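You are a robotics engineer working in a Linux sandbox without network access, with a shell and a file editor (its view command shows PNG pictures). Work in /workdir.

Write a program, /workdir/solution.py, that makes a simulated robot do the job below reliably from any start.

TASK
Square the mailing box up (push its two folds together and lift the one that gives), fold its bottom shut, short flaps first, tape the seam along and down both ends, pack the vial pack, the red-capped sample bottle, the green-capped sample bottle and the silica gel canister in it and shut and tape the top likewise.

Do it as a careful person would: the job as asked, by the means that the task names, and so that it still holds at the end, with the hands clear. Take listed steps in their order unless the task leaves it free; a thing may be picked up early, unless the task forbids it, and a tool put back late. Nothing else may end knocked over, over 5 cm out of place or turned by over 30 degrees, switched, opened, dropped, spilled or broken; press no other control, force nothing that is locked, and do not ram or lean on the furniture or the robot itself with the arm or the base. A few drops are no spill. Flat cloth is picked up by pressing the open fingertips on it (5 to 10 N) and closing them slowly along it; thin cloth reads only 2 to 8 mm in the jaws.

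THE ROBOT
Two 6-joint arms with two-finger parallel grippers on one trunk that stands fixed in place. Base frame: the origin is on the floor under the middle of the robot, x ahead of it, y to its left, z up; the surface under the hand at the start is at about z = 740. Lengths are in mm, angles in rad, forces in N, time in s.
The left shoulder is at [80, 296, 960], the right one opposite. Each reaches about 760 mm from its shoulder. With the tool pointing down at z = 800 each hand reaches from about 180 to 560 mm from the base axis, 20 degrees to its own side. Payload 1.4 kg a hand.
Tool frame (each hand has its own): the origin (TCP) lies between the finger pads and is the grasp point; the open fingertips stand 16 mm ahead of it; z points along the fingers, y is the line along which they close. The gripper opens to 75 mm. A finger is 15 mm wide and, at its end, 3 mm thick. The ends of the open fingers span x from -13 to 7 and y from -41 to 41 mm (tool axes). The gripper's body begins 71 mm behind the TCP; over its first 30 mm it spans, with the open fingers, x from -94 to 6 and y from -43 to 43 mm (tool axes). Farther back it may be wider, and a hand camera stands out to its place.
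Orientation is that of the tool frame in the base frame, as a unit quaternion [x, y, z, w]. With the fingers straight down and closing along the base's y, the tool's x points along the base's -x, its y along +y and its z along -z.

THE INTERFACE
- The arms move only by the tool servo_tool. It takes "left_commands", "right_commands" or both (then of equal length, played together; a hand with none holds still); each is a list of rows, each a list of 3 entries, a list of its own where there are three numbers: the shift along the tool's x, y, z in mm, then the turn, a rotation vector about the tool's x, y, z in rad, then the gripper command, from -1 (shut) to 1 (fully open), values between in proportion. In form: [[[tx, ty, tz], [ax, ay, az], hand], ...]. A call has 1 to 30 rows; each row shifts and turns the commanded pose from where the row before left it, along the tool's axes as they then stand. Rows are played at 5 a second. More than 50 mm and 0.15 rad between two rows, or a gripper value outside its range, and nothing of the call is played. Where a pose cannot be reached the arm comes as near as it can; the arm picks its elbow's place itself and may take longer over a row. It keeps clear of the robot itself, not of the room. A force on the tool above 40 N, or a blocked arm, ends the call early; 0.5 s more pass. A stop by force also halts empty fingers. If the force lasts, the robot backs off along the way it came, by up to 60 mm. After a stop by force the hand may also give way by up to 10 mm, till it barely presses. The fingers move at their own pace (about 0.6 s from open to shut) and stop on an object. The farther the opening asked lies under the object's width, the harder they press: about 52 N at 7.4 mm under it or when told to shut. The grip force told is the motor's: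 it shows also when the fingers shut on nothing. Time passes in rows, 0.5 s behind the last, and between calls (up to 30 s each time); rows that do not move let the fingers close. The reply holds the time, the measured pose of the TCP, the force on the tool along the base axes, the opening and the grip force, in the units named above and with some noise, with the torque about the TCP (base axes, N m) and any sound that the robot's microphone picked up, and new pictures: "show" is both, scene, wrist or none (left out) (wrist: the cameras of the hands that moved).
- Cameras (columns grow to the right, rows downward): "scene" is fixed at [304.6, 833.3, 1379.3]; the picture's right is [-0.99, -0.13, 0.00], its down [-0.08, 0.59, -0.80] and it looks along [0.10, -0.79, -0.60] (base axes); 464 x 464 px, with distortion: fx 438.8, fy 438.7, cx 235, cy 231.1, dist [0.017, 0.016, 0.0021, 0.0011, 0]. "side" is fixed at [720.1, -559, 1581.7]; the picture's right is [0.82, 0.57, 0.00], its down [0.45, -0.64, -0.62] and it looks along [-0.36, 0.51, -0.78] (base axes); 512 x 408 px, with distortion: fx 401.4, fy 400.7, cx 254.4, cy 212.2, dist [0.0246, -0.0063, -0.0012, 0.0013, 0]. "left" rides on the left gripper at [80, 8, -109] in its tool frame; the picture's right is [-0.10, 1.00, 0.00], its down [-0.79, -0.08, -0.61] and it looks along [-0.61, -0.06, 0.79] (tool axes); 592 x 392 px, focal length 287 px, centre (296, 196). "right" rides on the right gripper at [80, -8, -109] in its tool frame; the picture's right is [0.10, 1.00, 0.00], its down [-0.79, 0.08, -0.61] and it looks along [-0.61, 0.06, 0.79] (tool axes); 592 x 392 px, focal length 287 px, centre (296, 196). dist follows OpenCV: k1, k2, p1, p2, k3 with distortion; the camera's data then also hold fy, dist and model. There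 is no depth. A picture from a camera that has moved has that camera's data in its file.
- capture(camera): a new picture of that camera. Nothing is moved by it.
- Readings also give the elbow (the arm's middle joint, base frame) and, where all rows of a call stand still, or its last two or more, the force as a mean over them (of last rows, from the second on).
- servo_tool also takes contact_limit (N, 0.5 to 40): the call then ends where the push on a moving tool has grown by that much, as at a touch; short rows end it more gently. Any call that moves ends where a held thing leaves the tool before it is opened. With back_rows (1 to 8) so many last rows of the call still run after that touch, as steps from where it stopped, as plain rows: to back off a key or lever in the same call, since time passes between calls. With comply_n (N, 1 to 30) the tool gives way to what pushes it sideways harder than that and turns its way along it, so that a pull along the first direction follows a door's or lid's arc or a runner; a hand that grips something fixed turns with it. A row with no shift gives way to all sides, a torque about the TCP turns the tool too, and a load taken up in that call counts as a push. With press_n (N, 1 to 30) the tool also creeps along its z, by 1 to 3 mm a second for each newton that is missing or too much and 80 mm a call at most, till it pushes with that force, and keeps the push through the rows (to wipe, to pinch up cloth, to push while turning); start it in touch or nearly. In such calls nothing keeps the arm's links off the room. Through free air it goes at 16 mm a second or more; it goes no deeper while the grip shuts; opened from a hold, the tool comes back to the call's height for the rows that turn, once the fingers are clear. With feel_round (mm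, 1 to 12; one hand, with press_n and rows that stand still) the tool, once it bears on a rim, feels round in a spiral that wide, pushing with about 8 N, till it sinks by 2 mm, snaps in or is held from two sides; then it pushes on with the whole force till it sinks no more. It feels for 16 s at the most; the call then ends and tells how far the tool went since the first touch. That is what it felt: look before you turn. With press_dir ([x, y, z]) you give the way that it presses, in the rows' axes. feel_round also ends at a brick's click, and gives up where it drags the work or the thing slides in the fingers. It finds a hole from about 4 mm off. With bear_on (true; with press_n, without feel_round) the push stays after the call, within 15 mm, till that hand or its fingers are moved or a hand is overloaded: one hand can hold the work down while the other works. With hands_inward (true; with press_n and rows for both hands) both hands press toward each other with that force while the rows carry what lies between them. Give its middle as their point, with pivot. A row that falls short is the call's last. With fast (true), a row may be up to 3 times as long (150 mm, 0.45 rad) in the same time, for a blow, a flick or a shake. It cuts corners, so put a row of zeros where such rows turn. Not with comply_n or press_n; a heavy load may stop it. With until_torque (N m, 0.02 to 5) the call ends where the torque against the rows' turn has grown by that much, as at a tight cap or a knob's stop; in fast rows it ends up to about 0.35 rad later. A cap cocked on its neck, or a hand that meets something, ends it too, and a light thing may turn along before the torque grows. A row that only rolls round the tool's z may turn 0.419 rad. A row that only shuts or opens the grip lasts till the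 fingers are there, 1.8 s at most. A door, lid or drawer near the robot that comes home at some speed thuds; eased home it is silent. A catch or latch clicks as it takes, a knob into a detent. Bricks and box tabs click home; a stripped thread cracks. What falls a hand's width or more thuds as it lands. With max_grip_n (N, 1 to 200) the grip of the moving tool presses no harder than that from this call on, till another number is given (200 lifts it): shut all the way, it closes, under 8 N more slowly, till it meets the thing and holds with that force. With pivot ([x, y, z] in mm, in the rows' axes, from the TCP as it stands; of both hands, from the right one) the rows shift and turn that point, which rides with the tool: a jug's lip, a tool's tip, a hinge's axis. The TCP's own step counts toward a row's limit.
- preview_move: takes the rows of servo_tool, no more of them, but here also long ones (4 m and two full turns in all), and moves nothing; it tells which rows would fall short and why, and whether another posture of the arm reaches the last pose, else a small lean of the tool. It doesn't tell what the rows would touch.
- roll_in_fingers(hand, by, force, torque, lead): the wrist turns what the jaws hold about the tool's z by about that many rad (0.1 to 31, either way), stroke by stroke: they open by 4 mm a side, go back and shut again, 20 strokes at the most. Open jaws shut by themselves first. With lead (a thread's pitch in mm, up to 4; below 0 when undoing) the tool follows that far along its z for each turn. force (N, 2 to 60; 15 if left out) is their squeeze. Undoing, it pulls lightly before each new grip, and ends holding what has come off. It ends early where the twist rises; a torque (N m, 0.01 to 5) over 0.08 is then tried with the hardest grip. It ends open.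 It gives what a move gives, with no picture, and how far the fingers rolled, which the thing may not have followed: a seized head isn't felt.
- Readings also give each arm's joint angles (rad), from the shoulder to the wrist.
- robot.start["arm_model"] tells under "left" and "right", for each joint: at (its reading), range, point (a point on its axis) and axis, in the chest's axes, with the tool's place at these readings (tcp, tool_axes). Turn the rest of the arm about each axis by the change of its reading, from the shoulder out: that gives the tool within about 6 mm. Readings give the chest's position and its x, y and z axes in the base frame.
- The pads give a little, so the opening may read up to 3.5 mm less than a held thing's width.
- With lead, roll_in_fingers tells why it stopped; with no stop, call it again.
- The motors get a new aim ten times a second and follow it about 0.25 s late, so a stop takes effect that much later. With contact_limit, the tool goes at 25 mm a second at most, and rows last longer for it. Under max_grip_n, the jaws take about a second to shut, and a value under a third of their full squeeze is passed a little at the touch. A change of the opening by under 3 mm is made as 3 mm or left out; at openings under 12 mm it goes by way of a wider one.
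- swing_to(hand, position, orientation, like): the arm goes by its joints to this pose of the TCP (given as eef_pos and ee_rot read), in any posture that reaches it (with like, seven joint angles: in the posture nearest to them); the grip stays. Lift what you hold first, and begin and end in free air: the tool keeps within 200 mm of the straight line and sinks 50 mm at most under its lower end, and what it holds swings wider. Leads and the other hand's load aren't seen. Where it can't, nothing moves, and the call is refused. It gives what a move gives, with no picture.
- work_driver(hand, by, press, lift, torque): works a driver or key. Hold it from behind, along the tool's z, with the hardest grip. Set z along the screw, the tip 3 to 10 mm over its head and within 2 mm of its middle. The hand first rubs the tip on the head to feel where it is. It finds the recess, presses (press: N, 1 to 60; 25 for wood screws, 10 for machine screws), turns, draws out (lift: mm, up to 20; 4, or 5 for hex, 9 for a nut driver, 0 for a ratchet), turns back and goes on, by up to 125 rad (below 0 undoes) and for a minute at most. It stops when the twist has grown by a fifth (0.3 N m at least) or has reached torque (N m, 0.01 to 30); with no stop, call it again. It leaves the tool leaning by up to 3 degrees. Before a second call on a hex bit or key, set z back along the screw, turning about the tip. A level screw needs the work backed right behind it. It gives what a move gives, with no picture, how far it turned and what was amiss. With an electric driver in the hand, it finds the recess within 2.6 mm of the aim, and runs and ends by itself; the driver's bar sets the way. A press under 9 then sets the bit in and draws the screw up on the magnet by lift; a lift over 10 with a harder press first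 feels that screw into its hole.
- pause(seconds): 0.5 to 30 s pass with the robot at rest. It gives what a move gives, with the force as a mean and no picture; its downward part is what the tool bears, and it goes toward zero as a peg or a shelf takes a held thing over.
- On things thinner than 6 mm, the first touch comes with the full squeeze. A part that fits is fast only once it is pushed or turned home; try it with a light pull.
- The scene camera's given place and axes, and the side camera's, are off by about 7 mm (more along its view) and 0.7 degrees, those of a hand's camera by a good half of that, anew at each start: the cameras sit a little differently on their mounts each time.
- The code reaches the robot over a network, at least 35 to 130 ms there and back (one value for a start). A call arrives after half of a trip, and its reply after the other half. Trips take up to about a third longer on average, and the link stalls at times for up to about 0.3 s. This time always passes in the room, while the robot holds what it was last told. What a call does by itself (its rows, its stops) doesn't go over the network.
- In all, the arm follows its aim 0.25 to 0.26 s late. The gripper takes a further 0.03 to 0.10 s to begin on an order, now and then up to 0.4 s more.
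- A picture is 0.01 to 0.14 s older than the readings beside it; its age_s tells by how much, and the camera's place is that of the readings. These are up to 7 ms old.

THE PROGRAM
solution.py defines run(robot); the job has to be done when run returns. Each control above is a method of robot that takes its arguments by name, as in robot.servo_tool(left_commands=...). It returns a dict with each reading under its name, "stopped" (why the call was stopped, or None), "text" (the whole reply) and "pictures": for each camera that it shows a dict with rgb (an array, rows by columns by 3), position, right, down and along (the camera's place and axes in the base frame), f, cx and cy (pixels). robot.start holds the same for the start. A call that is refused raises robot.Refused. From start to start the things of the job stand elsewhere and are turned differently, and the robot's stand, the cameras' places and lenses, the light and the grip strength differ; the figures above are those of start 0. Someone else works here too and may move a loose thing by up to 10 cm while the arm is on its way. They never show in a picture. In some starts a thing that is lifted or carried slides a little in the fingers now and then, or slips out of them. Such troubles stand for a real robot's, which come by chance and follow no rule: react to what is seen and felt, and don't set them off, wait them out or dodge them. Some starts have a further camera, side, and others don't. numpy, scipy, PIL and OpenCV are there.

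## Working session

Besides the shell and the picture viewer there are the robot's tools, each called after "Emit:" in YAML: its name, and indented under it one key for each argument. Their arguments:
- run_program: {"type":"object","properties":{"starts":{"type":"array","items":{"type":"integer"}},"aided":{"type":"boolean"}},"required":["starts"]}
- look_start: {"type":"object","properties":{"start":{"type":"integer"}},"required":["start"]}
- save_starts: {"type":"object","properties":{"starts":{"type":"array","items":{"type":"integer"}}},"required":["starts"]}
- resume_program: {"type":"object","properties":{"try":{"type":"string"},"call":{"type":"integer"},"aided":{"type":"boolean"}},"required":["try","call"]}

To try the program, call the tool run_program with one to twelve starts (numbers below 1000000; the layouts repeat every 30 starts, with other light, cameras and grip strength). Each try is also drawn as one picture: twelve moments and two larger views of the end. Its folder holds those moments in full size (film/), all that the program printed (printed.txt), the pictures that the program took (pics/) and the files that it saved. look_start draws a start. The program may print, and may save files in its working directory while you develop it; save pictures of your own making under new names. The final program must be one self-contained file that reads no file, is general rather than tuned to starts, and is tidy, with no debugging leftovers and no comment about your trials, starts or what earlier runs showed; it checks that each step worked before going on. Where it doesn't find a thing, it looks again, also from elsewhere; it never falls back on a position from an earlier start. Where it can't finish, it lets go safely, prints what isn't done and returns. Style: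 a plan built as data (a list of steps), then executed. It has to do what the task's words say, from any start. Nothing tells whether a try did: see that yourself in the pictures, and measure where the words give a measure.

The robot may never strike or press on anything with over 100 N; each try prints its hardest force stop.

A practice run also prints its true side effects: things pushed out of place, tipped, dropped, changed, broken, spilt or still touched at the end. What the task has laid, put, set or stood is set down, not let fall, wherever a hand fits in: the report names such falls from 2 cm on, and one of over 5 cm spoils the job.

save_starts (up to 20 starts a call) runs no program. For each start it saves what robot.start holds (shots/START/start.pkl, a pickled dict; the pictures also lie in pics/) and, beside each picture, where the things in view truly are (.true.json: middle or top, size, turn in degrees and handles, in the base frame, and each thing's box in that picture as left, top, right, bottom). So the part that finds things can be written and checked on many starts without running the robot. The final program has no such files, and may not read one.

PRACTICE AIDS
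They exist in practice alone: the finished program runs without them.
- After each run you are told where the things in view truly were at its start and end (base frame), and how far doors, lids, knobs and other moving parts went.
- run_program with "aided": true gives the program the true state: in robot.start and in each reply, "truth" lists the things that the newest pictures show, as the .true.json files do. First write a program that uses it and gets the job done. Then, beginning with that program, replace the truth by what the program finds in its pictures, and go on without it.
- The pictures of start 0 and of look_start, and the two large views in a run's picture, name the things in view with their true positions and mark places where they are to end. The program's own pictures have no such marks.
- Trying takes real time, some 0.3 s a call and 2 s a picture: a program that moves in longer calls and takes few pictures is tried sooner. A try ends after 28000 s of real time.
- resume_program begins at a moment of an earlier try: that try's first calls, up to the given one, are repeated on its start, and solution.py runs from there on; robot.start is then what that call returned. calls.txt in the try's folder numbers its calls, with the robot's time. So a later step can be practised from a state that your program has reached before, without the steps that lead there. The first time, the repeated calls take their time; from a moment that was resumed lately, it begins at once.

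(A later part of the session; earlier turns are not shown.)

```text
truly, at the end (base frame, mm): mailing box middle [500.0, -108.0, 792.0], turned -60.0 degrees; vial pack middle [471.0, -128.0, 766.0], turned 120.0 degrees; mailing box inside top [425.0, -152.0, 748.0], turned -60.0 degrees; red-capped sample bottle middle [427.0, -134.0, 778.0], turned 178.0 degrees; green-capped sample bottle middle [387.0, -160.0, 778.0], turned -147.0 degrees; silica gel canister middle [426.0, -181.0, 767.0], turned 105.0 degrees; mailing box back top flap middle [390.0, -179.0, 843.0], turned to 90.1 degrees (shut 90.0, open 0.0); mailing box right top flap middle [465.0, -223.0, 839.0], turned to 90.7 degrees (shut 90.0, open 0.0); mailing box back wall middle [353.0, -200.0, 792.0], turned to 92.1 degrees (shut 90.0, open 0.0); mailing box left top flap middle [388.0, -85.0, 837.0], turned to 92.9 degrees (shut 90.0, open 0.0); mailing box front top flap middle [463.0, -130.0, 843.0], turned to 90.3 degrees (shut 90.0, open 0.0); mailing box right wall middle [487.0, -260.0, 792.0], turned to 87.9 degrees (shut 90.0, open 0.0); mailing box back bottom flap middle [390.0, -179.0, 742.0], turned to 90.0 degrees (shut 90.0, open 0.0); mailing box left wall middle [365.0, -49.0, 792.0], turned to 87.9 degrees (shut 90.0, open 0.0); mailing box left bottom flap middle [388.0, -85.0, 745.0], turned to 89.7 degrees (shut 90.0, open 0.0); mailing box front bottom flap middle [463.0, -130.0, 742.0], turned to 90.0 degrees (shut 90.0, open 0.0)
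truly, parts that move: mailing box back bottom flap turns from 90 (shut) to 0 (open) degrees: 0 at the start, -15.4 to 90.3 on the way, 90 at the end; mailing box back wall turns from 90 (shut) to 0 (open) degrees: 178 at the start, 45 to 178 on the way, 92.1 at the end; mailing box back top flap turns from 90 (shut) to 0 (open) degrees: 0 at the start, 0 to 90.3 on the way, 90.1 at the end; mailing box front bottom flap turns from 90 (shut) to 0 (open) degrees: 0 at the start, 0 to 90.3 on the way, 90 at the end; mailing box left bottom flap turns from 90 (shut) to 0 (open) degrees: 0 at the start, 0 to 156.2 on the way, 89.7 at the end; mailing box left wall turns from 90 (shut) to 0 (open) degrees: 2 at the start, 2 to 135 on the way, 87.9 at the end; mailing box front top flap turns from 90 (shut) to 0 (open) degrees: 0 at the start, -16 to 90.4 on the way, 90.3 at the end; mailing box left top flap turns from 90 (shut) to 0 (open) degrees: 0 at the start, 0 to 153.1 on the way, 92.9 at the end
The box is packed, shut and taped.
real 1763 s 93 pics

start 134: the program ran to its end; ended at 1180 s after 560 calls; force stops 0; side effects: none; picture: runs/085_start134/film.png
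truly, at the start (base frame, mm): mailing box middle [524.0, -156.0, 742.0], turned -93.0 degrees; vial pack middle [403.0, 125.0, 759.0], turned 103.0 degrees; mailing box inside top [480.0, -154.0, 828.0], turned -93.0 degrees; red-capped sample bottle middle [309.0, -212.0, 775.0], turned -100.0 degrees; green-capped sample bottle middle [490.0, 183.0, 775.0], turned 18.0 degrees; silica gel canister middle [326.0, -107.0, 761.0], turned 34.0 degrees; mailing box back bottom flap middle [422.0, -321.0, 752.0], turned to 0.0 degrees (shut 90.0, open 0.0); mailing box front bottom flap middle [430.0, -151.0, 742.0], turned to 0.0 degrees (shut 90.0, open 0.0); mailing box left bottom flap middle [436.0, -116.0, 749.0], turned to 0.0 degrees (shut 90.0, open 0.0); mailing box back wall middle [515.0, -326.0, 752.0], turned to 178.0 degrees (shut 90.0, open 0.0); mailing box left wall middle [526.0, -121.0, 749.0], turned to 2.0 degrees (shut 90.0, open 0.0); mailing box back top flap middle [609.0, -330.0, 752.0], turned to 0.0 degrees (shut 90.0, open 0.0); mailing box front top flap middle [618.0, -161.0, 742.0], turned to 0.0 degrees (shut 90.0, open 0.0); mailing box left top flap middle [616.0, -125.0, 749.0], turned to 0.0 degrees (shut 90.0, open 0.0); blue tape gun middle [489.0, -561.0, 769.0], turned 21.0 degrees
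truly, at the end (base frame, mm): mailing box middle [491.0, -99.0, 792.0], turned -59.0 degrees; vial pack middle [466.0, -124.0, 765.0], turned 123.0 degrees; mailing box inside top [417.0, -144.0, 748.0], turned -59.0 degrees; red-capped sample bottle middle [438.0, -156.0, 780.0], turned 42.0 degrees; green-capped sample bottle middle [396.0, -181.0, 780.0], turned -26.0 degrees; silica gel canister middle [399.0, -138.0, 766.0], turned 108.0 degrees; mailing box back top flap middle [382.0, -172.0, 843.0], turned to 90.1 degrees (shut 90.0, open 0.0); mailing box right top flap middle [458.0, -215.0, 839.0], turned to 90.2 degrees (shut 90.0, open 0.0); mailing box back wall middle [345.0, -194.0, 792.0], turned to 91.9 degrees (shut 90.0, open 0.0); mailing box left top flap middle [378.0, -79.0, 839.0], turned to 90.7 degrees (shut 90.0, open 0.0); mailing box front top flap middle [454.0, -122.0, 843.0], turned to 90.3 degrees (shut 90.0, open 0.0); mailing box right wall middle [482.0, -251.0, 792.0], turned to 88.1 degrees (shut 90.0, open 0.0); mailing box back bottom flap middle [382.0, -172.0, 742.0], turned to 90.0 degrees (shut 90.0, open 0.0); mailing box left wall middle [354.0, -43.0, 792.0], turned to 88.1 degrees (shut 90.0, open 0.0); mailing box left bottom flap middle [378.0, -79.0, 745.0], turned to 89.7 degrees (shut 90.0, open 0.0); mailing box front bottom flap middle [454.0, -122.0, 742.0], turned to 90.0 degrees (shut 90.0, open 0.0)
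truly, parts that move: mailing box back bottom flap turns from 90 (shut) to 0 (open) degrees: 0 at the start, -16.4 to 90.3 on the way, 90 at the end; mailing box front bottom flap turns from 90 (shut) to 0 (open) degrees: 0 at the start, 0 to 90.3 on the way, 90 at the end; mailing box left bottom flap turns from 90 (shut) to 0 (open) degrees: 0 at the start, 0 to 151.3 on the way, 89.7 at the end; mailing box back wall turns from 90 (shut) to 0 (open) degrees: 178 at the start, 45 to 178 on the way, 91.9 at the end; mailing box left wall turns from 90 (shut) to 0 (open) degrees: 2 at the start, 2 to 135 on the way, 88.1 at the end; mailing box back top flap turns from 90 (shut) to 0 (open) degrees: 0 at the start, -0.1 to 90.3 on the way, 90.1 at the end; mailing box front top flap turns from 90 (shut) to 0 (open) degrees: 0 at the start, -15.3 to 90.3 on the way, 90.3 at the end; mailing box left top flap turns from 90 (shut) to 0 (open) degrees: 0 at the start, 0 to 149.5 on the way, 90.7 at the end
The box is packed, shut and taped.
real 1982 s 85 pics

start 137: the program ran to its end; ended at 1160 s after 590 calls; force stops 0; side effects: none; picture: runs/085_start137/film.png
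truly, at the start (base frame, mm): mailing box middle [364.0, -23.0, 742.0], turned -94.0 degrees; vial pack middle [351.0, 168.0, 759.0], turned 63.0 degrees; mailing box inside top [320.0, -20.0, 828.0], turned -94.0 degrees; red-capped sample bottle middle [293.0, -354.0, 775.0], turned -71.0 degrees; green-capped sample bottle middle [342.0, 255.0, 775.0], turned 164.0 degrees; silica gel canister middle [578.0, 84.0, 761.0], turned -38.0 degrees; mailing box back bottom flap middle [259.0, -186.0, 752.0], turned to 0.0 degrees (shut 90.0, open 0.0); mailing box back wall middle [353.0, -192.0, 752.0], turned to 178.0 degrees (shut 90.0, open 0.0); mailing box right bottom flap middle [261.0, -221.0, 745.0], turned to -0.0 degrees (shut 90.0, open 0.0); mailing box right wall middle [350.0, -228.0, 745.0], turned to 2.0 degrees (shut 90.0, open 0.0); mailing box front bottom flap middle [270.0, -17.0, 742.0], turned to 0.0 degrees (shut 90.0, open 0.0); mailing box back top flap middle [446.0, -199.0, 752.0], turned to 0.0 degrees (shut 90.0, open 0.0); mailing box left bottom flap middle [277.0, 18.0, 749.0], turned to 0.0 degrees (shut 90.0, open 0.0); mailing box left wall middle [366.0, 12.0, 749.0], turned to 2.0 degrees (shut 90.0, open 0.0); mailing box right top flap middle [440.0, -233.0, 745.0], turned to -0.0 degrees (shut 90.0, open 0.0); mailing box front top flap middle [458.0, -29.0, 742.0], turned to 0.0 degrees (shut 90.0, open 0.0)
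truly, at the end (base frame, mm): mailing box middle [497.0, -90.0, 792.0], turned -59.0 degrees; vial pack middle [468.0, -111.0, 766.0], turned 122.0 degrees; mailing box inside top [423.0, -135.0, 748.0], turned -59.0 degrees; green-capped sample bottle middle [384.0, -145.0, 778.0], turned 121.0 degrees; silica gel canister middle [422.0, -162.0, 766.0], turned -73.0 degrees; mailing box back top flap middle [389.0, -163.0, 843.0], turned to 90.1 degrees (shut 90.0, open 0.0); mailing box right top flap middle [464.0, -206.0, 838.0], turned to 91.0 degrees (shut 90.0, open 0.0); mailing box back wall middle [352.0, -186.0, 792.0], turned to 92.2 degrees (shut 90.0, open 0.0); mailing box left top flap middle [385.0, -70.0, 836.0], turned to 94.5 degrees (shut 90.0, open 0.0); mailing box front top flap middle [460.0, -113.0, 843.0], turned to 90.4 degrees (shut 90.0, open 0.0); mailing box right wall middle [488.0, -242.0, 792.0], turned to 87.8 degrees (shut 90.0, open 0.0); mailing box back bottom flap middle [389.0, -163.0, 742.0], turned to 90.0 degrees (shut 90.0, open 0.0); mailing box left wall middle [361.0, -34.0, 792.0], turned to 87.8 degrees (shut 90.0, open 0.0); mailing box left bottom flap middle [385.0, -70.0, 745.0], turned to 89.7 degrees (shut 90.0, open 0.0); mailing box front bottom flap middle [460.0, -113.0, 742.0], turned to 90.0 degrees (shut 90.0, open 0.0)
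truly, parts that move: mailing box back bottom flap turns from 90 (shut) to 0 (open) degrees: 0 at the start, -15 to 90.3 on the way, 90 at the end; mailing box back wall turns from 90 (shut) to 0 (open) degrees: 178 at the start, 45 to 178 on the way, 92.2 at the end; mailing box right bottom flap turns from 90 (shut) to 0 (open) degrees: -0 at the start, -0 to 150.3 on the way, 89.7 at the end; mailing box right wall turns from 90 (shut) to 0 (open) degrees: 2 at the start, 2 to 135 on the way, 87.8 at the end; mailing box front bottom flap turns from 90 (shut) to 0 (open) degrees: 0 at the start, 0 to 90.4 on the way, 90 at the end; mailing box back top flap turns from 90 (shut) to 0 (open) degrees: 0 at the start, 0 to 90.3 on the way, 90.1 at the end; mailing box left bottom flap turns from 90 (shut) to 0 (open) degrees: 0 at the start, 0 to 154.3 on the way, 89.7 at the end; mailing box left wall turns from 90 (shut) to 0 (open) degrees: 2 at the start, 2 to 135 on the way, 87.8 at the end
  !stop 353 stopped in row 6 (right hand): the held thing left the tool; the commanded pose is now the measured one
pack the red-capped sample bottle: a move was cut short (stopped in row 6 (right hand): the held thing left the tool; the commanded pose is now the measured one)
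The box is packed, shut and taped.
real 1843 s 100 pics

start 141: the program ran to its end; ended at 1159 s after 586 calls; force stops 0; side effects: none; picture: runs/085_start141/film.png
truly, at the start (base frame, mm): mailing box middle [441.0, 33.0, 742.0], turned -68.0 degrees; vial pack middle [408.0, 296.0, 759.0], turned 31.0 degrees; mailing box inside top [399.0, 17.0, 828.0], turned -68.0 degrees; red-capped sample bottle middle [475.0, -305.0, 775.0], turned 94.0 degrees; green-capped sample bottle middle [596.0, 288.0, 775.0], turned -62.0 degrees; silica gel canister middle [596.0, 222.0, 761.0], turned -92.0 degrees; blue tape gun middle [497.0, -418.0, 769.0], turned -1.0 degrees; mailing box right bottom flap middle [433.0, -191.0, 745.0], turned to -0.0 degrees (shut 90.0, open 0.0); mailing box back bottom flap middle [417.0, -159.0, 752.0], turned to 0.0 degrees (shut 90.0, open 0.0); mailing box right wall middle [517.0, -158.0, 745.0], turned to 2.0 degrees (shut 90.0, open 0.0); mailing box back wall middle [504.0, -125.0, 752.0], turned to 178.0 degrees (shut 90.0, open 0.0)
truly, at the end (base frame, mm): mailing box middle [486.0, -81.0, 792.0], turned -58.0 degrees; red-capped sample bottle middle [414.0, -108.0, 780.0], turned -140.0 degrees; green-capped sample bottle middle [378.0, -133.0, 778.0], turned -118.0 degrees; silica gel canister middle [414.0, -154.0, 766.0], turned -141.0 degrees; mailing box back top flap middle [378.0, -155.0, 843.0], turned to 89.9 degrees (shut 90.0, open 0.0); mailing box right top flap middle [454.0, -197.0, 838.0], turned to 91.3 degrees (shut 90.0, open 0.0); mailing box back wall middle [342.0, -177.0, 792.0], turned to 92.2 degrees (shut 90.0, open 0.0); mailing box front top flap middle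 [449.0, -103.0, 843.0], turned to 90.4 degrees (shut 90.0, open 0.0); mailing box left top flap middle [374.0, -61.0, 835.0], turned to 96.1 degrees (shut 90.0, open 0.0); mailing box right wall middle [478.0, -233.0, 792.0], turned to 87.8 degrees (shut 90.0, open 0.0); mailing box left wall middle [350.0, -25.0, 792.0], turned to 87.8 degrees (shut 90.0, open 0.0); mailing box right bottom flap middle [454.0, -197.0, 745.0], turned to 89.7 degrees (shut 90.0, open 0.0); blue tape gun middle [496.0, -419.0, 769.0], turned 0.0 degrees
truly, parts that move: mailing box right bottom flap turns from 90 (shut) to 0 (open) degrees: -0 at the start, -0 to 150 on the way, 89.7 at the end; mailing box back bottom flap turns from 90 (shut) to 0 (open) degrees: 0 at the start, -16.6 to 90.3 on the way, 90 at the end; mailing box right wall turns from 90 (shut) to 0 (open) degrees: 2 at the start, 2 to 135 on the way, 87.8 at the end; mailing box back wall turns from 90 (shut) to 0 (open) degrees: 178 at the start, 45 to 178 on the way, 92.2 at the end; mailing box left bottom flap turns from 90 (shut) to 0 (open) degrees: 0 at the start, 0 to 156.3 on the way, 89.7 at the end; mailing box left wall turns from 90 (shut) to 0 (open) degrees: 2 at the start, 2 to 135 on the way, 87.8 at the end; mailing box front bottom flap turns from 90 (shut) to 0 (open) degrees: 0 at the start, -1.3 to 90.4 on the way, 90 at the end; mailing box left top flap turns from 90 (shut) to 0 (open) degrees: 0 at the start, 0 to 157.9 on the way, 96.1 at the end
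make room: green-capped sample bottle: there is no room to take the green-capped sample bottle
The box is packed, shut and taped.
real 1830 s 96 pics

start 145: the program ran to its end; ended at 1102 s after 550 calls; force stops 0; side effects: none; picture: runs/085_start145/film.png
truly, at the start (base frame, mm): mailing box middle [463.0, 33.0, 742.0], turned -117.0 degrees; vial pack middle [426.0, 357.0, 759.0], turned -124.0 degrees; mailing box inside top [423.0, 53.0, 828.0], turned -117.0 degrees; red-capped sample bottle middle [262.0, -266.0, 775.0], turned 100.0 degrees; green-capped sample bottle middle [409.0, 222.0, 775.0], turned 156.0 degrees; silica gel canister middle [514.0, 224.0, 761.0], turned 33.0 degrees; mailing box back bottom flap middle [303.0, -77.0, 752.0], turned to 0.0 degrees (shut 90.0, open 0.0); mailing box right bottom flap middle [290.0, -110.0, 745.0], turned to -0.0 degrees (shut 90.0, open 0.0); mailing box back wall middle [387.0, -119.0, 752.0], turned to 178.0 degrees (shut 90.0, open 0.0); mailing box right wall middle [371.0, -150.0, 745.0], turned to 2.0 degrees (shut 90.0, open 0.0); mailing box left bottom flap middle [398.0, 105.0, 749.0], turned to 0.0 degrees (shut 90.0, open 0.0); mailing box front bottom flap middle [379.0, 75.0, 742.0], turned to 0.0 degrees (shut 90.0, open 0.0); mailing box back top flap middle [471.0, -161.0, 752.0], turned to 0.0 degrees (shut 90.0, open 0.0); mailing box right top flap middle [451.0, -190.0, 745.0], turned to -0.0 degrees (shut 90.0, open 0.0); mailing box left wall middle [478.0, 65.0, 749.0], turned to 2.0 degrees (shut 90.0, open 0.0); mailing box front top flap middle [547.0, -9.0, 742.0], turned to 0.0 degrees (shut 90.0, open 0.0)
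truly, at the end (base frame, mm): mailing box middle [493.0, -91.0, 792.0], turned -59.0 degrees; vial pack middle [466.0, -113.0, 764.0], turned 122.0 degrees; mailing box inside top [418.0, -136.0, 748.0], turned -59.0 degrees; red-capped sample bottle middle [421.0, -119.0, 779.0], turned -117.0 degrees; green-capped sample bottle middle [381.0, -144.0, 778.0], turned 99.0 degrees; mailing box back top flap middle [384.0, -164.0, 843.0], turned to 90.0 degrees (shut 90.0, open 0.0); mailing box right top flap middle [459.0, -207.0, 837.0], turned to 93.4 degrees (shut 90.0, open 0.0); mailing box back wall middle [347.0, -186.0, 792.0], turned to 92.2 degrees (shut 90.0, open 0.0); mailing box left top flap middle [381.0, -70.0, 837.0], turned to 92.3 degrees (shut 90.0, open 0.0); mailing box front top flap middle [456.0, -113.0, 843.0], turned to 90.3 degrees (shut 90.0, open 0.0); mailing box right wall middle [483.0, -243.0, 792.0], turned to 87.8 degrees (shut 90.0, open 0.0); mailing box back bottom flap middle [384.0, -164.0, 742.0], turned to 90.0 degrees (shut 90.0, open 0.0); mailing box left wall middle [357.0, -34.0, 792.0], turned to 87.8 degrees (shut 90.0, open 0.0); mailing box right bottom flap middle [459.0, -207.0, 745.0], turned to 89.7 degrees (shut 90.0, open 0.0); mailing box left bottom flap middle [381.0, -70.0, 746.0], turned to 90.4 degrees (shut 90.0, open 0.0); mailing box front bottom flap middle [456.0, -113.0, 742.0], turned to 90.0 degrees (shut 90.0, open 0.0)
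truly, parts that move: mailing box back bottom flap turns from 90 (shut) to 0 (open) degrees: 0 at the start, -15.5 to 90.3 on the way, 90 at the end; mailing box right bottom flap turns from 90 (shut) to 0 (open) degrees: -0 at the start, -0 to 149.4 on the way, 89.7 at the end; mailing box back wall turns from 90 (shut) to 0 (open) degrees: 178 at the start, 45 to 178 on the way, 92.2 at the end; mailing box right wall turns from 90 (shut) to 0 (open) degrees: 2 at the start, 2 to 135 on the way, 87.8 at the end; mailing box left bottom flap turns from 90 (shut) to 0 (open) degrees: 0 at the start, 0 to 156.4 on the way, 90.4 at the end; mailing box front bottom flap turns from 90 (shut) to 0 (open) degrees: 0 at the start, -1.6 to 90.3 on the way, 90 at the end; mailing box back top flap turns from 90 (shut) to 0 (open) degrees: 0 at the start, 0 to 90.3 on the way, 90 at the end; mailing box right top flap turns from 90 (shut) to 0 (open) degrees: -0 at the start, -0 to 153.7 on the way, 93.4 at the end
The box is packed, shut and taped.
real 1788 s 91 pics

start 146: the program ran to its end; ended at 1121 s after 568 calls; force stops 0; side effects: none; picture: runs/085_start146/film.png
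truly, at the start (base frame, mm): mailing box middle [502.0, -148.0, 742.0], turned -82.0 degrees; vial pack middle [540.0, 140.0, 759.0], turned -32.0 degrees; mailing box inside top [458.0, -154.0, 828.0], turned -82.0 degrees; red-capped sample bottle middle [297.0, -369.0, 775.0], turned -127.0 degrees; green-capped sample bottle middle [582.0, 48.0, 775.0], turned 75.0 degrees; silica gel canister middle [456.0, 276.0, 761.0], turned -167.0 degrees; mailing box front bottom flap middle [409.0, -161.0, 742.0], turned to 0.0 degrees (shut 90.0, open 0.0); mailing box left bottom flap middle [408.0, -126.0, 749.0], turned to 0.0 degrees (shut 90.0, open 0.0); mailing box back bottom flap middle [434.0, -329.0, 752.0], turned to 0.0 degrees (shut 90.0, open 0.0); mailing box right bottom flap middle [443.0, -364.0, 745.0], turned to -0.0 degrees (shut 90.0, open 0.0); mailing box left wall middle [497.0, -113.0, 749.0], turned to 2.0 degrees (shut 90.0, open 0.0); mailing box back wall middle [527.0, -316.0, 752.0], turned to 178.0 degrees (shut 90.0, open 0.0); mailing box right wall middle [532.0, -351.0, 745.0], turned to 2.0 degrees (shut 90.0, open 0.0); mailing box left top flap middle [586.0, -100.0, 749.0], turned to 0.0 degrees (shut 90.0, open 0.0); mailing box front top flap middle [595.0, -134.0, 742.0], turned to 0.0 degrees (shut 90.0, open 0.0); mailing box back top flap middle [620.0, -302.0, 752.0], turned to 0.0 degrees (shut 90.0, open 0.0)
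truly, at the end (base frame, mm): mailing box middle [495.0, -95.0, 792.0], turned -59.0 degrees; vial pack middle [468.0, -121.0, 765.0], turned -59.0 degrees; mailing box inside top [420.0, -140.0, 748.0], turned -59.0 degrees; red-capped sample bottle middle [420.0, -124.0, 780.0], turned 7.0 degrees; green-capped sample bottle middle [383.0, -153.0, 778.0], turned 77.0 degrees; mailing box back top flap middle [386.0, -168.0, 843.0], turned to 90.1 degrees (shut 90.0, open 0.0); mailing box right top flap middle [462.0, -210.0, 837.0], turned to 93.0 degrees (shut 90.0, open 0.0); mailing box back wall middle [349.0, -190.0, 792.0], turned to 92.2 degrees (shut 90.0, open 0.0); mailing box front top flap middle [458.0, -117.0, 843.0], turned to 90.4 degrees (shut 90.0, open 0.0); mailing box left top flap middle [382.0, -74.0, 836.0], turned to 93.8 degrees (shut 90.0, open 0.0); mailing box right wall middle [485.0, -247.0, 792.0], turned to 87.8 degrees (shut 90.0, open 0.0); mailing box back bottom flap middle [386.0, -168.0, 742.0], turned to 90.0 degrees (shut 90.0, open 0.0); mailing box left wall middle [359.0, -38.0, 792.0], turned to 87.8 degrees (shut 90.0, open 0.0); mailing box right bottom flap middle [462.0, -210.0, 745.0], turned to 89.7 degrees (shut 90.0, open 0.0); mailing box left bottom flap middle [382.0, -74.0, 745.0], turned to 89.7 degrees (shut 90.0, open 0.0); mailing box front bottom flap middle [458.0, -117.0, 742.0], turned to 90.0 degrees (shut 90.0, open 0.0)
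truly, parts that move: mailing box front bottom flap turns from 90 (shut) to 0 (open) degrees: 0 at the start, -0.2 to 90.3 on the way, 90 at the end; mailing box left bottom flap turns from 90 (shut) to 0 (open) degrees: 0 at the start, 0 to 154.3 on the way, 89.7 at the end; mailing box back bottom flap turns from 90 (shut) to 0 (open) degrees: 0 at the start, -15.6 to 90.3 on the way, 90 at the end; mailing box right bottom flap turns from 90 (shut) to 0 (open) degrees: -0 at the start, -0 to 148.4 on the way, 89.7 at the end; mailing box left wall turns from 90 (shut) to 0 (open) degrees: 2 at the start, 2 to 135 on the way, 87.8 at the end; mailing box back wall turns from 90 (shut) to 0 (open) degrees: 178 at the start, 45 to 178 on the way, 92.2 at the end; mailing box right wall turns from 90 (shut) to 0 (open) degrees: 2 at the start, 2 to 135 on the way, 87.8 at the end; mailing box left top flap turns from 90 (shut) to 0 (open) degrees: 0 at the start, 0 to 154.3 on the way, 93.8 at the end
The box is packed, shut and taped.
real 1751 s 87 pics

start 149: the program ran to its end; ended at 1120 s after 556 calls; force stops 0; side effects: none; picture: runs/085_start149/film.png
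truly, at the start (base frame, mm): mailing box middle [460.0, 5.0, 742.0], turned -90.0 degrees; vial pack middle [397.0, 306.0, 759.0], turned -33.0 degrees; mailing box inside top [415.0, 5.0, 828.0], turned -90.0 degrees; red-capped sample bottle middle [348.0, -343.0, 775.0], turned -111.0 degrees; green-capped sample bottle middle [304.0, 200.0, 775.0], turned -87.0 degrees; silica gel canister middle [517.0, 288.0, 761.0], turned -144.0 degrees; mailing box back bottom flap middle [366.0, -165.0, 752.0], turned to 0.0 degrees (shut 90.0, open 0.0); mailing box front bottom flap middle [366.0, 5.0, 742.0], turned to 0.0 degrees (shut 90.0, open 0.0); mailing box left bottom flap middle [370.0, 40.0, 749.0], turned to 0.0 degrees (shut 90.0, open 0.0); mailing box right bottom flap middle [370.0, -200.0, 745.0], turned to -0.0 degrees (shut 90.0, open 0.0); mailing box back wall middle [460.0, -165.0, 752.0], turned to 178.0 degrees (shut 90.0, open 0.0); mailing box left wall middle [460.0, 40.0, 749.0], turned to 2.0 degrees (shut 90.0, open 0.0); mailing box right wall middle [460.0, -200.0, 745.0], turned to 2.0 degrees (shut 90.0, open 0.0); mailing box back top flap middle [554.0, -165.0, 752.0], turned to 0.0 degrees (shut 90.0, open 0.0); mailing box front top flap middle [554.0, 5.0, 742.0], turned to 0.0 degrees (shut 90.0, open 0.0); mailing box left top flap middle [550.0, 40.0, 749.0], turned to 0.0 degrees (shut 90.0, open 0.0)
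truly, at the end (base frame, mm): mailing box middle [489.0, -99.0, 792.0], turned -60.0 degrees; vial pack middle [462.0, -121.0, 766.0], turned -61.0 degrees; red-capped sample bottle middle [416.0, -125.0, 780.0], turned 19.0 degrees; green-capped sample bottle middle [377.0, -151.0, 778.0], turned -122.0 degrees; silica gel canister middle [414.0, -170.0, 766.0], turned -143.0 degrees; mailing box back top flap middle [379.0, -169.0, 843.0], turned to 90.1 degrees (shut 90.0, open 0.0); mailing box right top flap middle [453.0, -214.0, 838.0], turned to 91.5 degrees (shut 90.0, open 0.0); mailing box back wall middle [342.0, -191.0, 792.0], turned to 92.2 degrees (shut 90.0, open 0.0); mailing box front top flap middle [452.0, -121.0, 843.0], turned to 90.4 degrees (shut 90.0, open 0.0); mailing box left top flap middle [378.0, -76.0, 836.0], turned to 94.8 degrees (shut 90.0, open 0.0); mailing box right wall middle [476.0, -251.0, 792.0], turned to 87.8 degrees (shut 90.0, open 0.0); mailing box back bottom flap middle [379.0, -169.0, 742.0], turned to 90.0 degrees (shut 90.0, open 0.0); mailing box left wall middle [355.0, -39.0, 792.0], turned to 87.8 degrees (shut 90.0, open 0.0); mailing box right bottom flap middle [453.0, -214.0, 745.0], turned to 89.7 degrees (shut 90.0, open 0.0); mailing box left bottom flap middle [378.0, -76.0, 745.0], turned to 89.7 degrees (shut 90.0, open 0.0); blue tape gun middle [473.0, -457.0, 769.0], turned 2.0 degrees
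truly, parts that move: mailing box back bottom flap turns from 90 (shut) to 0 (open) degrees: 0 at the start, -15.1 to 90.3 on the way, 90 at the end; mailing box front bottom flap turns from 90 (shut) to 0 (open) degrees: 0 at the start, -0.6 to 90.4 on the way, 90 at the end; mailing box left bottom flap turns from 90 (shut) to 0 (open) degrees: 0 at the start, 0 to 154.7 on the way, 89.7 at the end; mailing box right bottom flap turns from 90 (shut) to 0 (open) degrees: -0 at the start, -0 to 151.5 on the way, 89.7 at the end; mailing box back wall turns from 90 (shut) to 0 (open) degrees: 178 at the start, 45 to 178 on the way, 92.2 at the end; mailing box left wall turns from 90 (shut) to 0 (open) degrees: 2 at the start, 2 to 135 on the way, 87.8 at the end; mailing box right wall turns from 90 (shut) to 0 (open) degrees: 2 at the start, 2 to 135 on the way, 87.8 at the end; mailing box back top flap turns from 90 (shut) to 0 (open) degrees: 0 at the start, -0.3 to 90.3 on the way, 90.1 at the end
The box is packed, shut and taped.
real 1857 s 83 pics
```

```bash
cd /workdir; ls; ls src tmp exp | head -150; wc -l src/*.py
```

```text
__pycache__
bd
col.py
exp
kin.py
lg
lib.py
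lib_old.py
mk
mont.py
pic
pics
runs
shots
solution.py
src
start0
tmp
vis.py
exp:
e1.py
e10.py
e11.py
e12.py
e13.py
e14.py
e15.py
e16.py
e17.py
e18.py
e19.py
e2.py
e20.py
e21.py
e22.py
e23.py
e24.py
e25.py
e26.py
e27.py
e28.py
e29.py
e3.py
e30.py
e4.py
e5.py
e6.py
e7.py
e8.py
e9.py
flip.py
fold.py
fold2.py
gun.py
r59.py
sq.py
stand.py
turn.py

src:
a_geom.py
b_arm.py
c_rig.py
d_vision.py
dev.py
e_things.py
f_job.py
g_arrange.py
h_box.py
i_flaps.py
j_tape.py
k_pack.py
z_plan.py

tmp:
a.py
all.png
b.py
c1.py
cal.pkl
chart.py
dry.py
ds.py
dv.py
e1.py
ed.py
ends.py
fit.py
fit2.py
fit3.py
ikstudy.py
k1.py
lay.pkl
lay.py
m.png
m1.png
m2.png
m3.png
o.py
o.txt
o0.txt
o1
o1.txt
o2
q1.py
q2.py
q3.py
s.py
s0.png
s1.png
s1.py
s2.png
s2.py
s3.png
s3.py
s4.py
s5.py
sp.pkl
sp_col.py
sp_data.py
sp_test.py
src_076
src_077
src_078
src_080
src_084
src_085
t.py
t1.py
t2.py
t3.py
t4.py
t5.py
t6.py
t7.py
t8.py
table_77:0.npy
table_77:14.npy
table_77:17.npy
table_77:25.npy
table_77:3.npy
table_77:9.npy
table_78:31.npy
table_78:32.npy
table_78:34.npy
table_78:35.npy
table_79:36.npy
table_79:38.npy
table_79:48.npy
table_79:49.npy
table_79:50.npy
table_79:51.npy
table_79:53.npy
table_79:54.npy
table_79:56.npy
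table_79:57.npy
table_79:59.npy
trace.pkl
u1.py
u10.py
u11.py
u12.py
u13.py
u14.py
u15.py
u16.py
u17.py
u2.py
u3.py
   123 src/a_geom.py
   101 src/b_arm.py
   187 src/c_rig.py
   319 src/d_vision.py
   112 src/dev.py
   154 src/e_things.py
   154 src/f_job.py
   335 src/g_arrange.py
   174 src/h_box.py
   134 src/i_flaps.py
   263 src/j_tape.py
    67 src/k_pack.py
    85 src/z_plan.py
  2208 total
```

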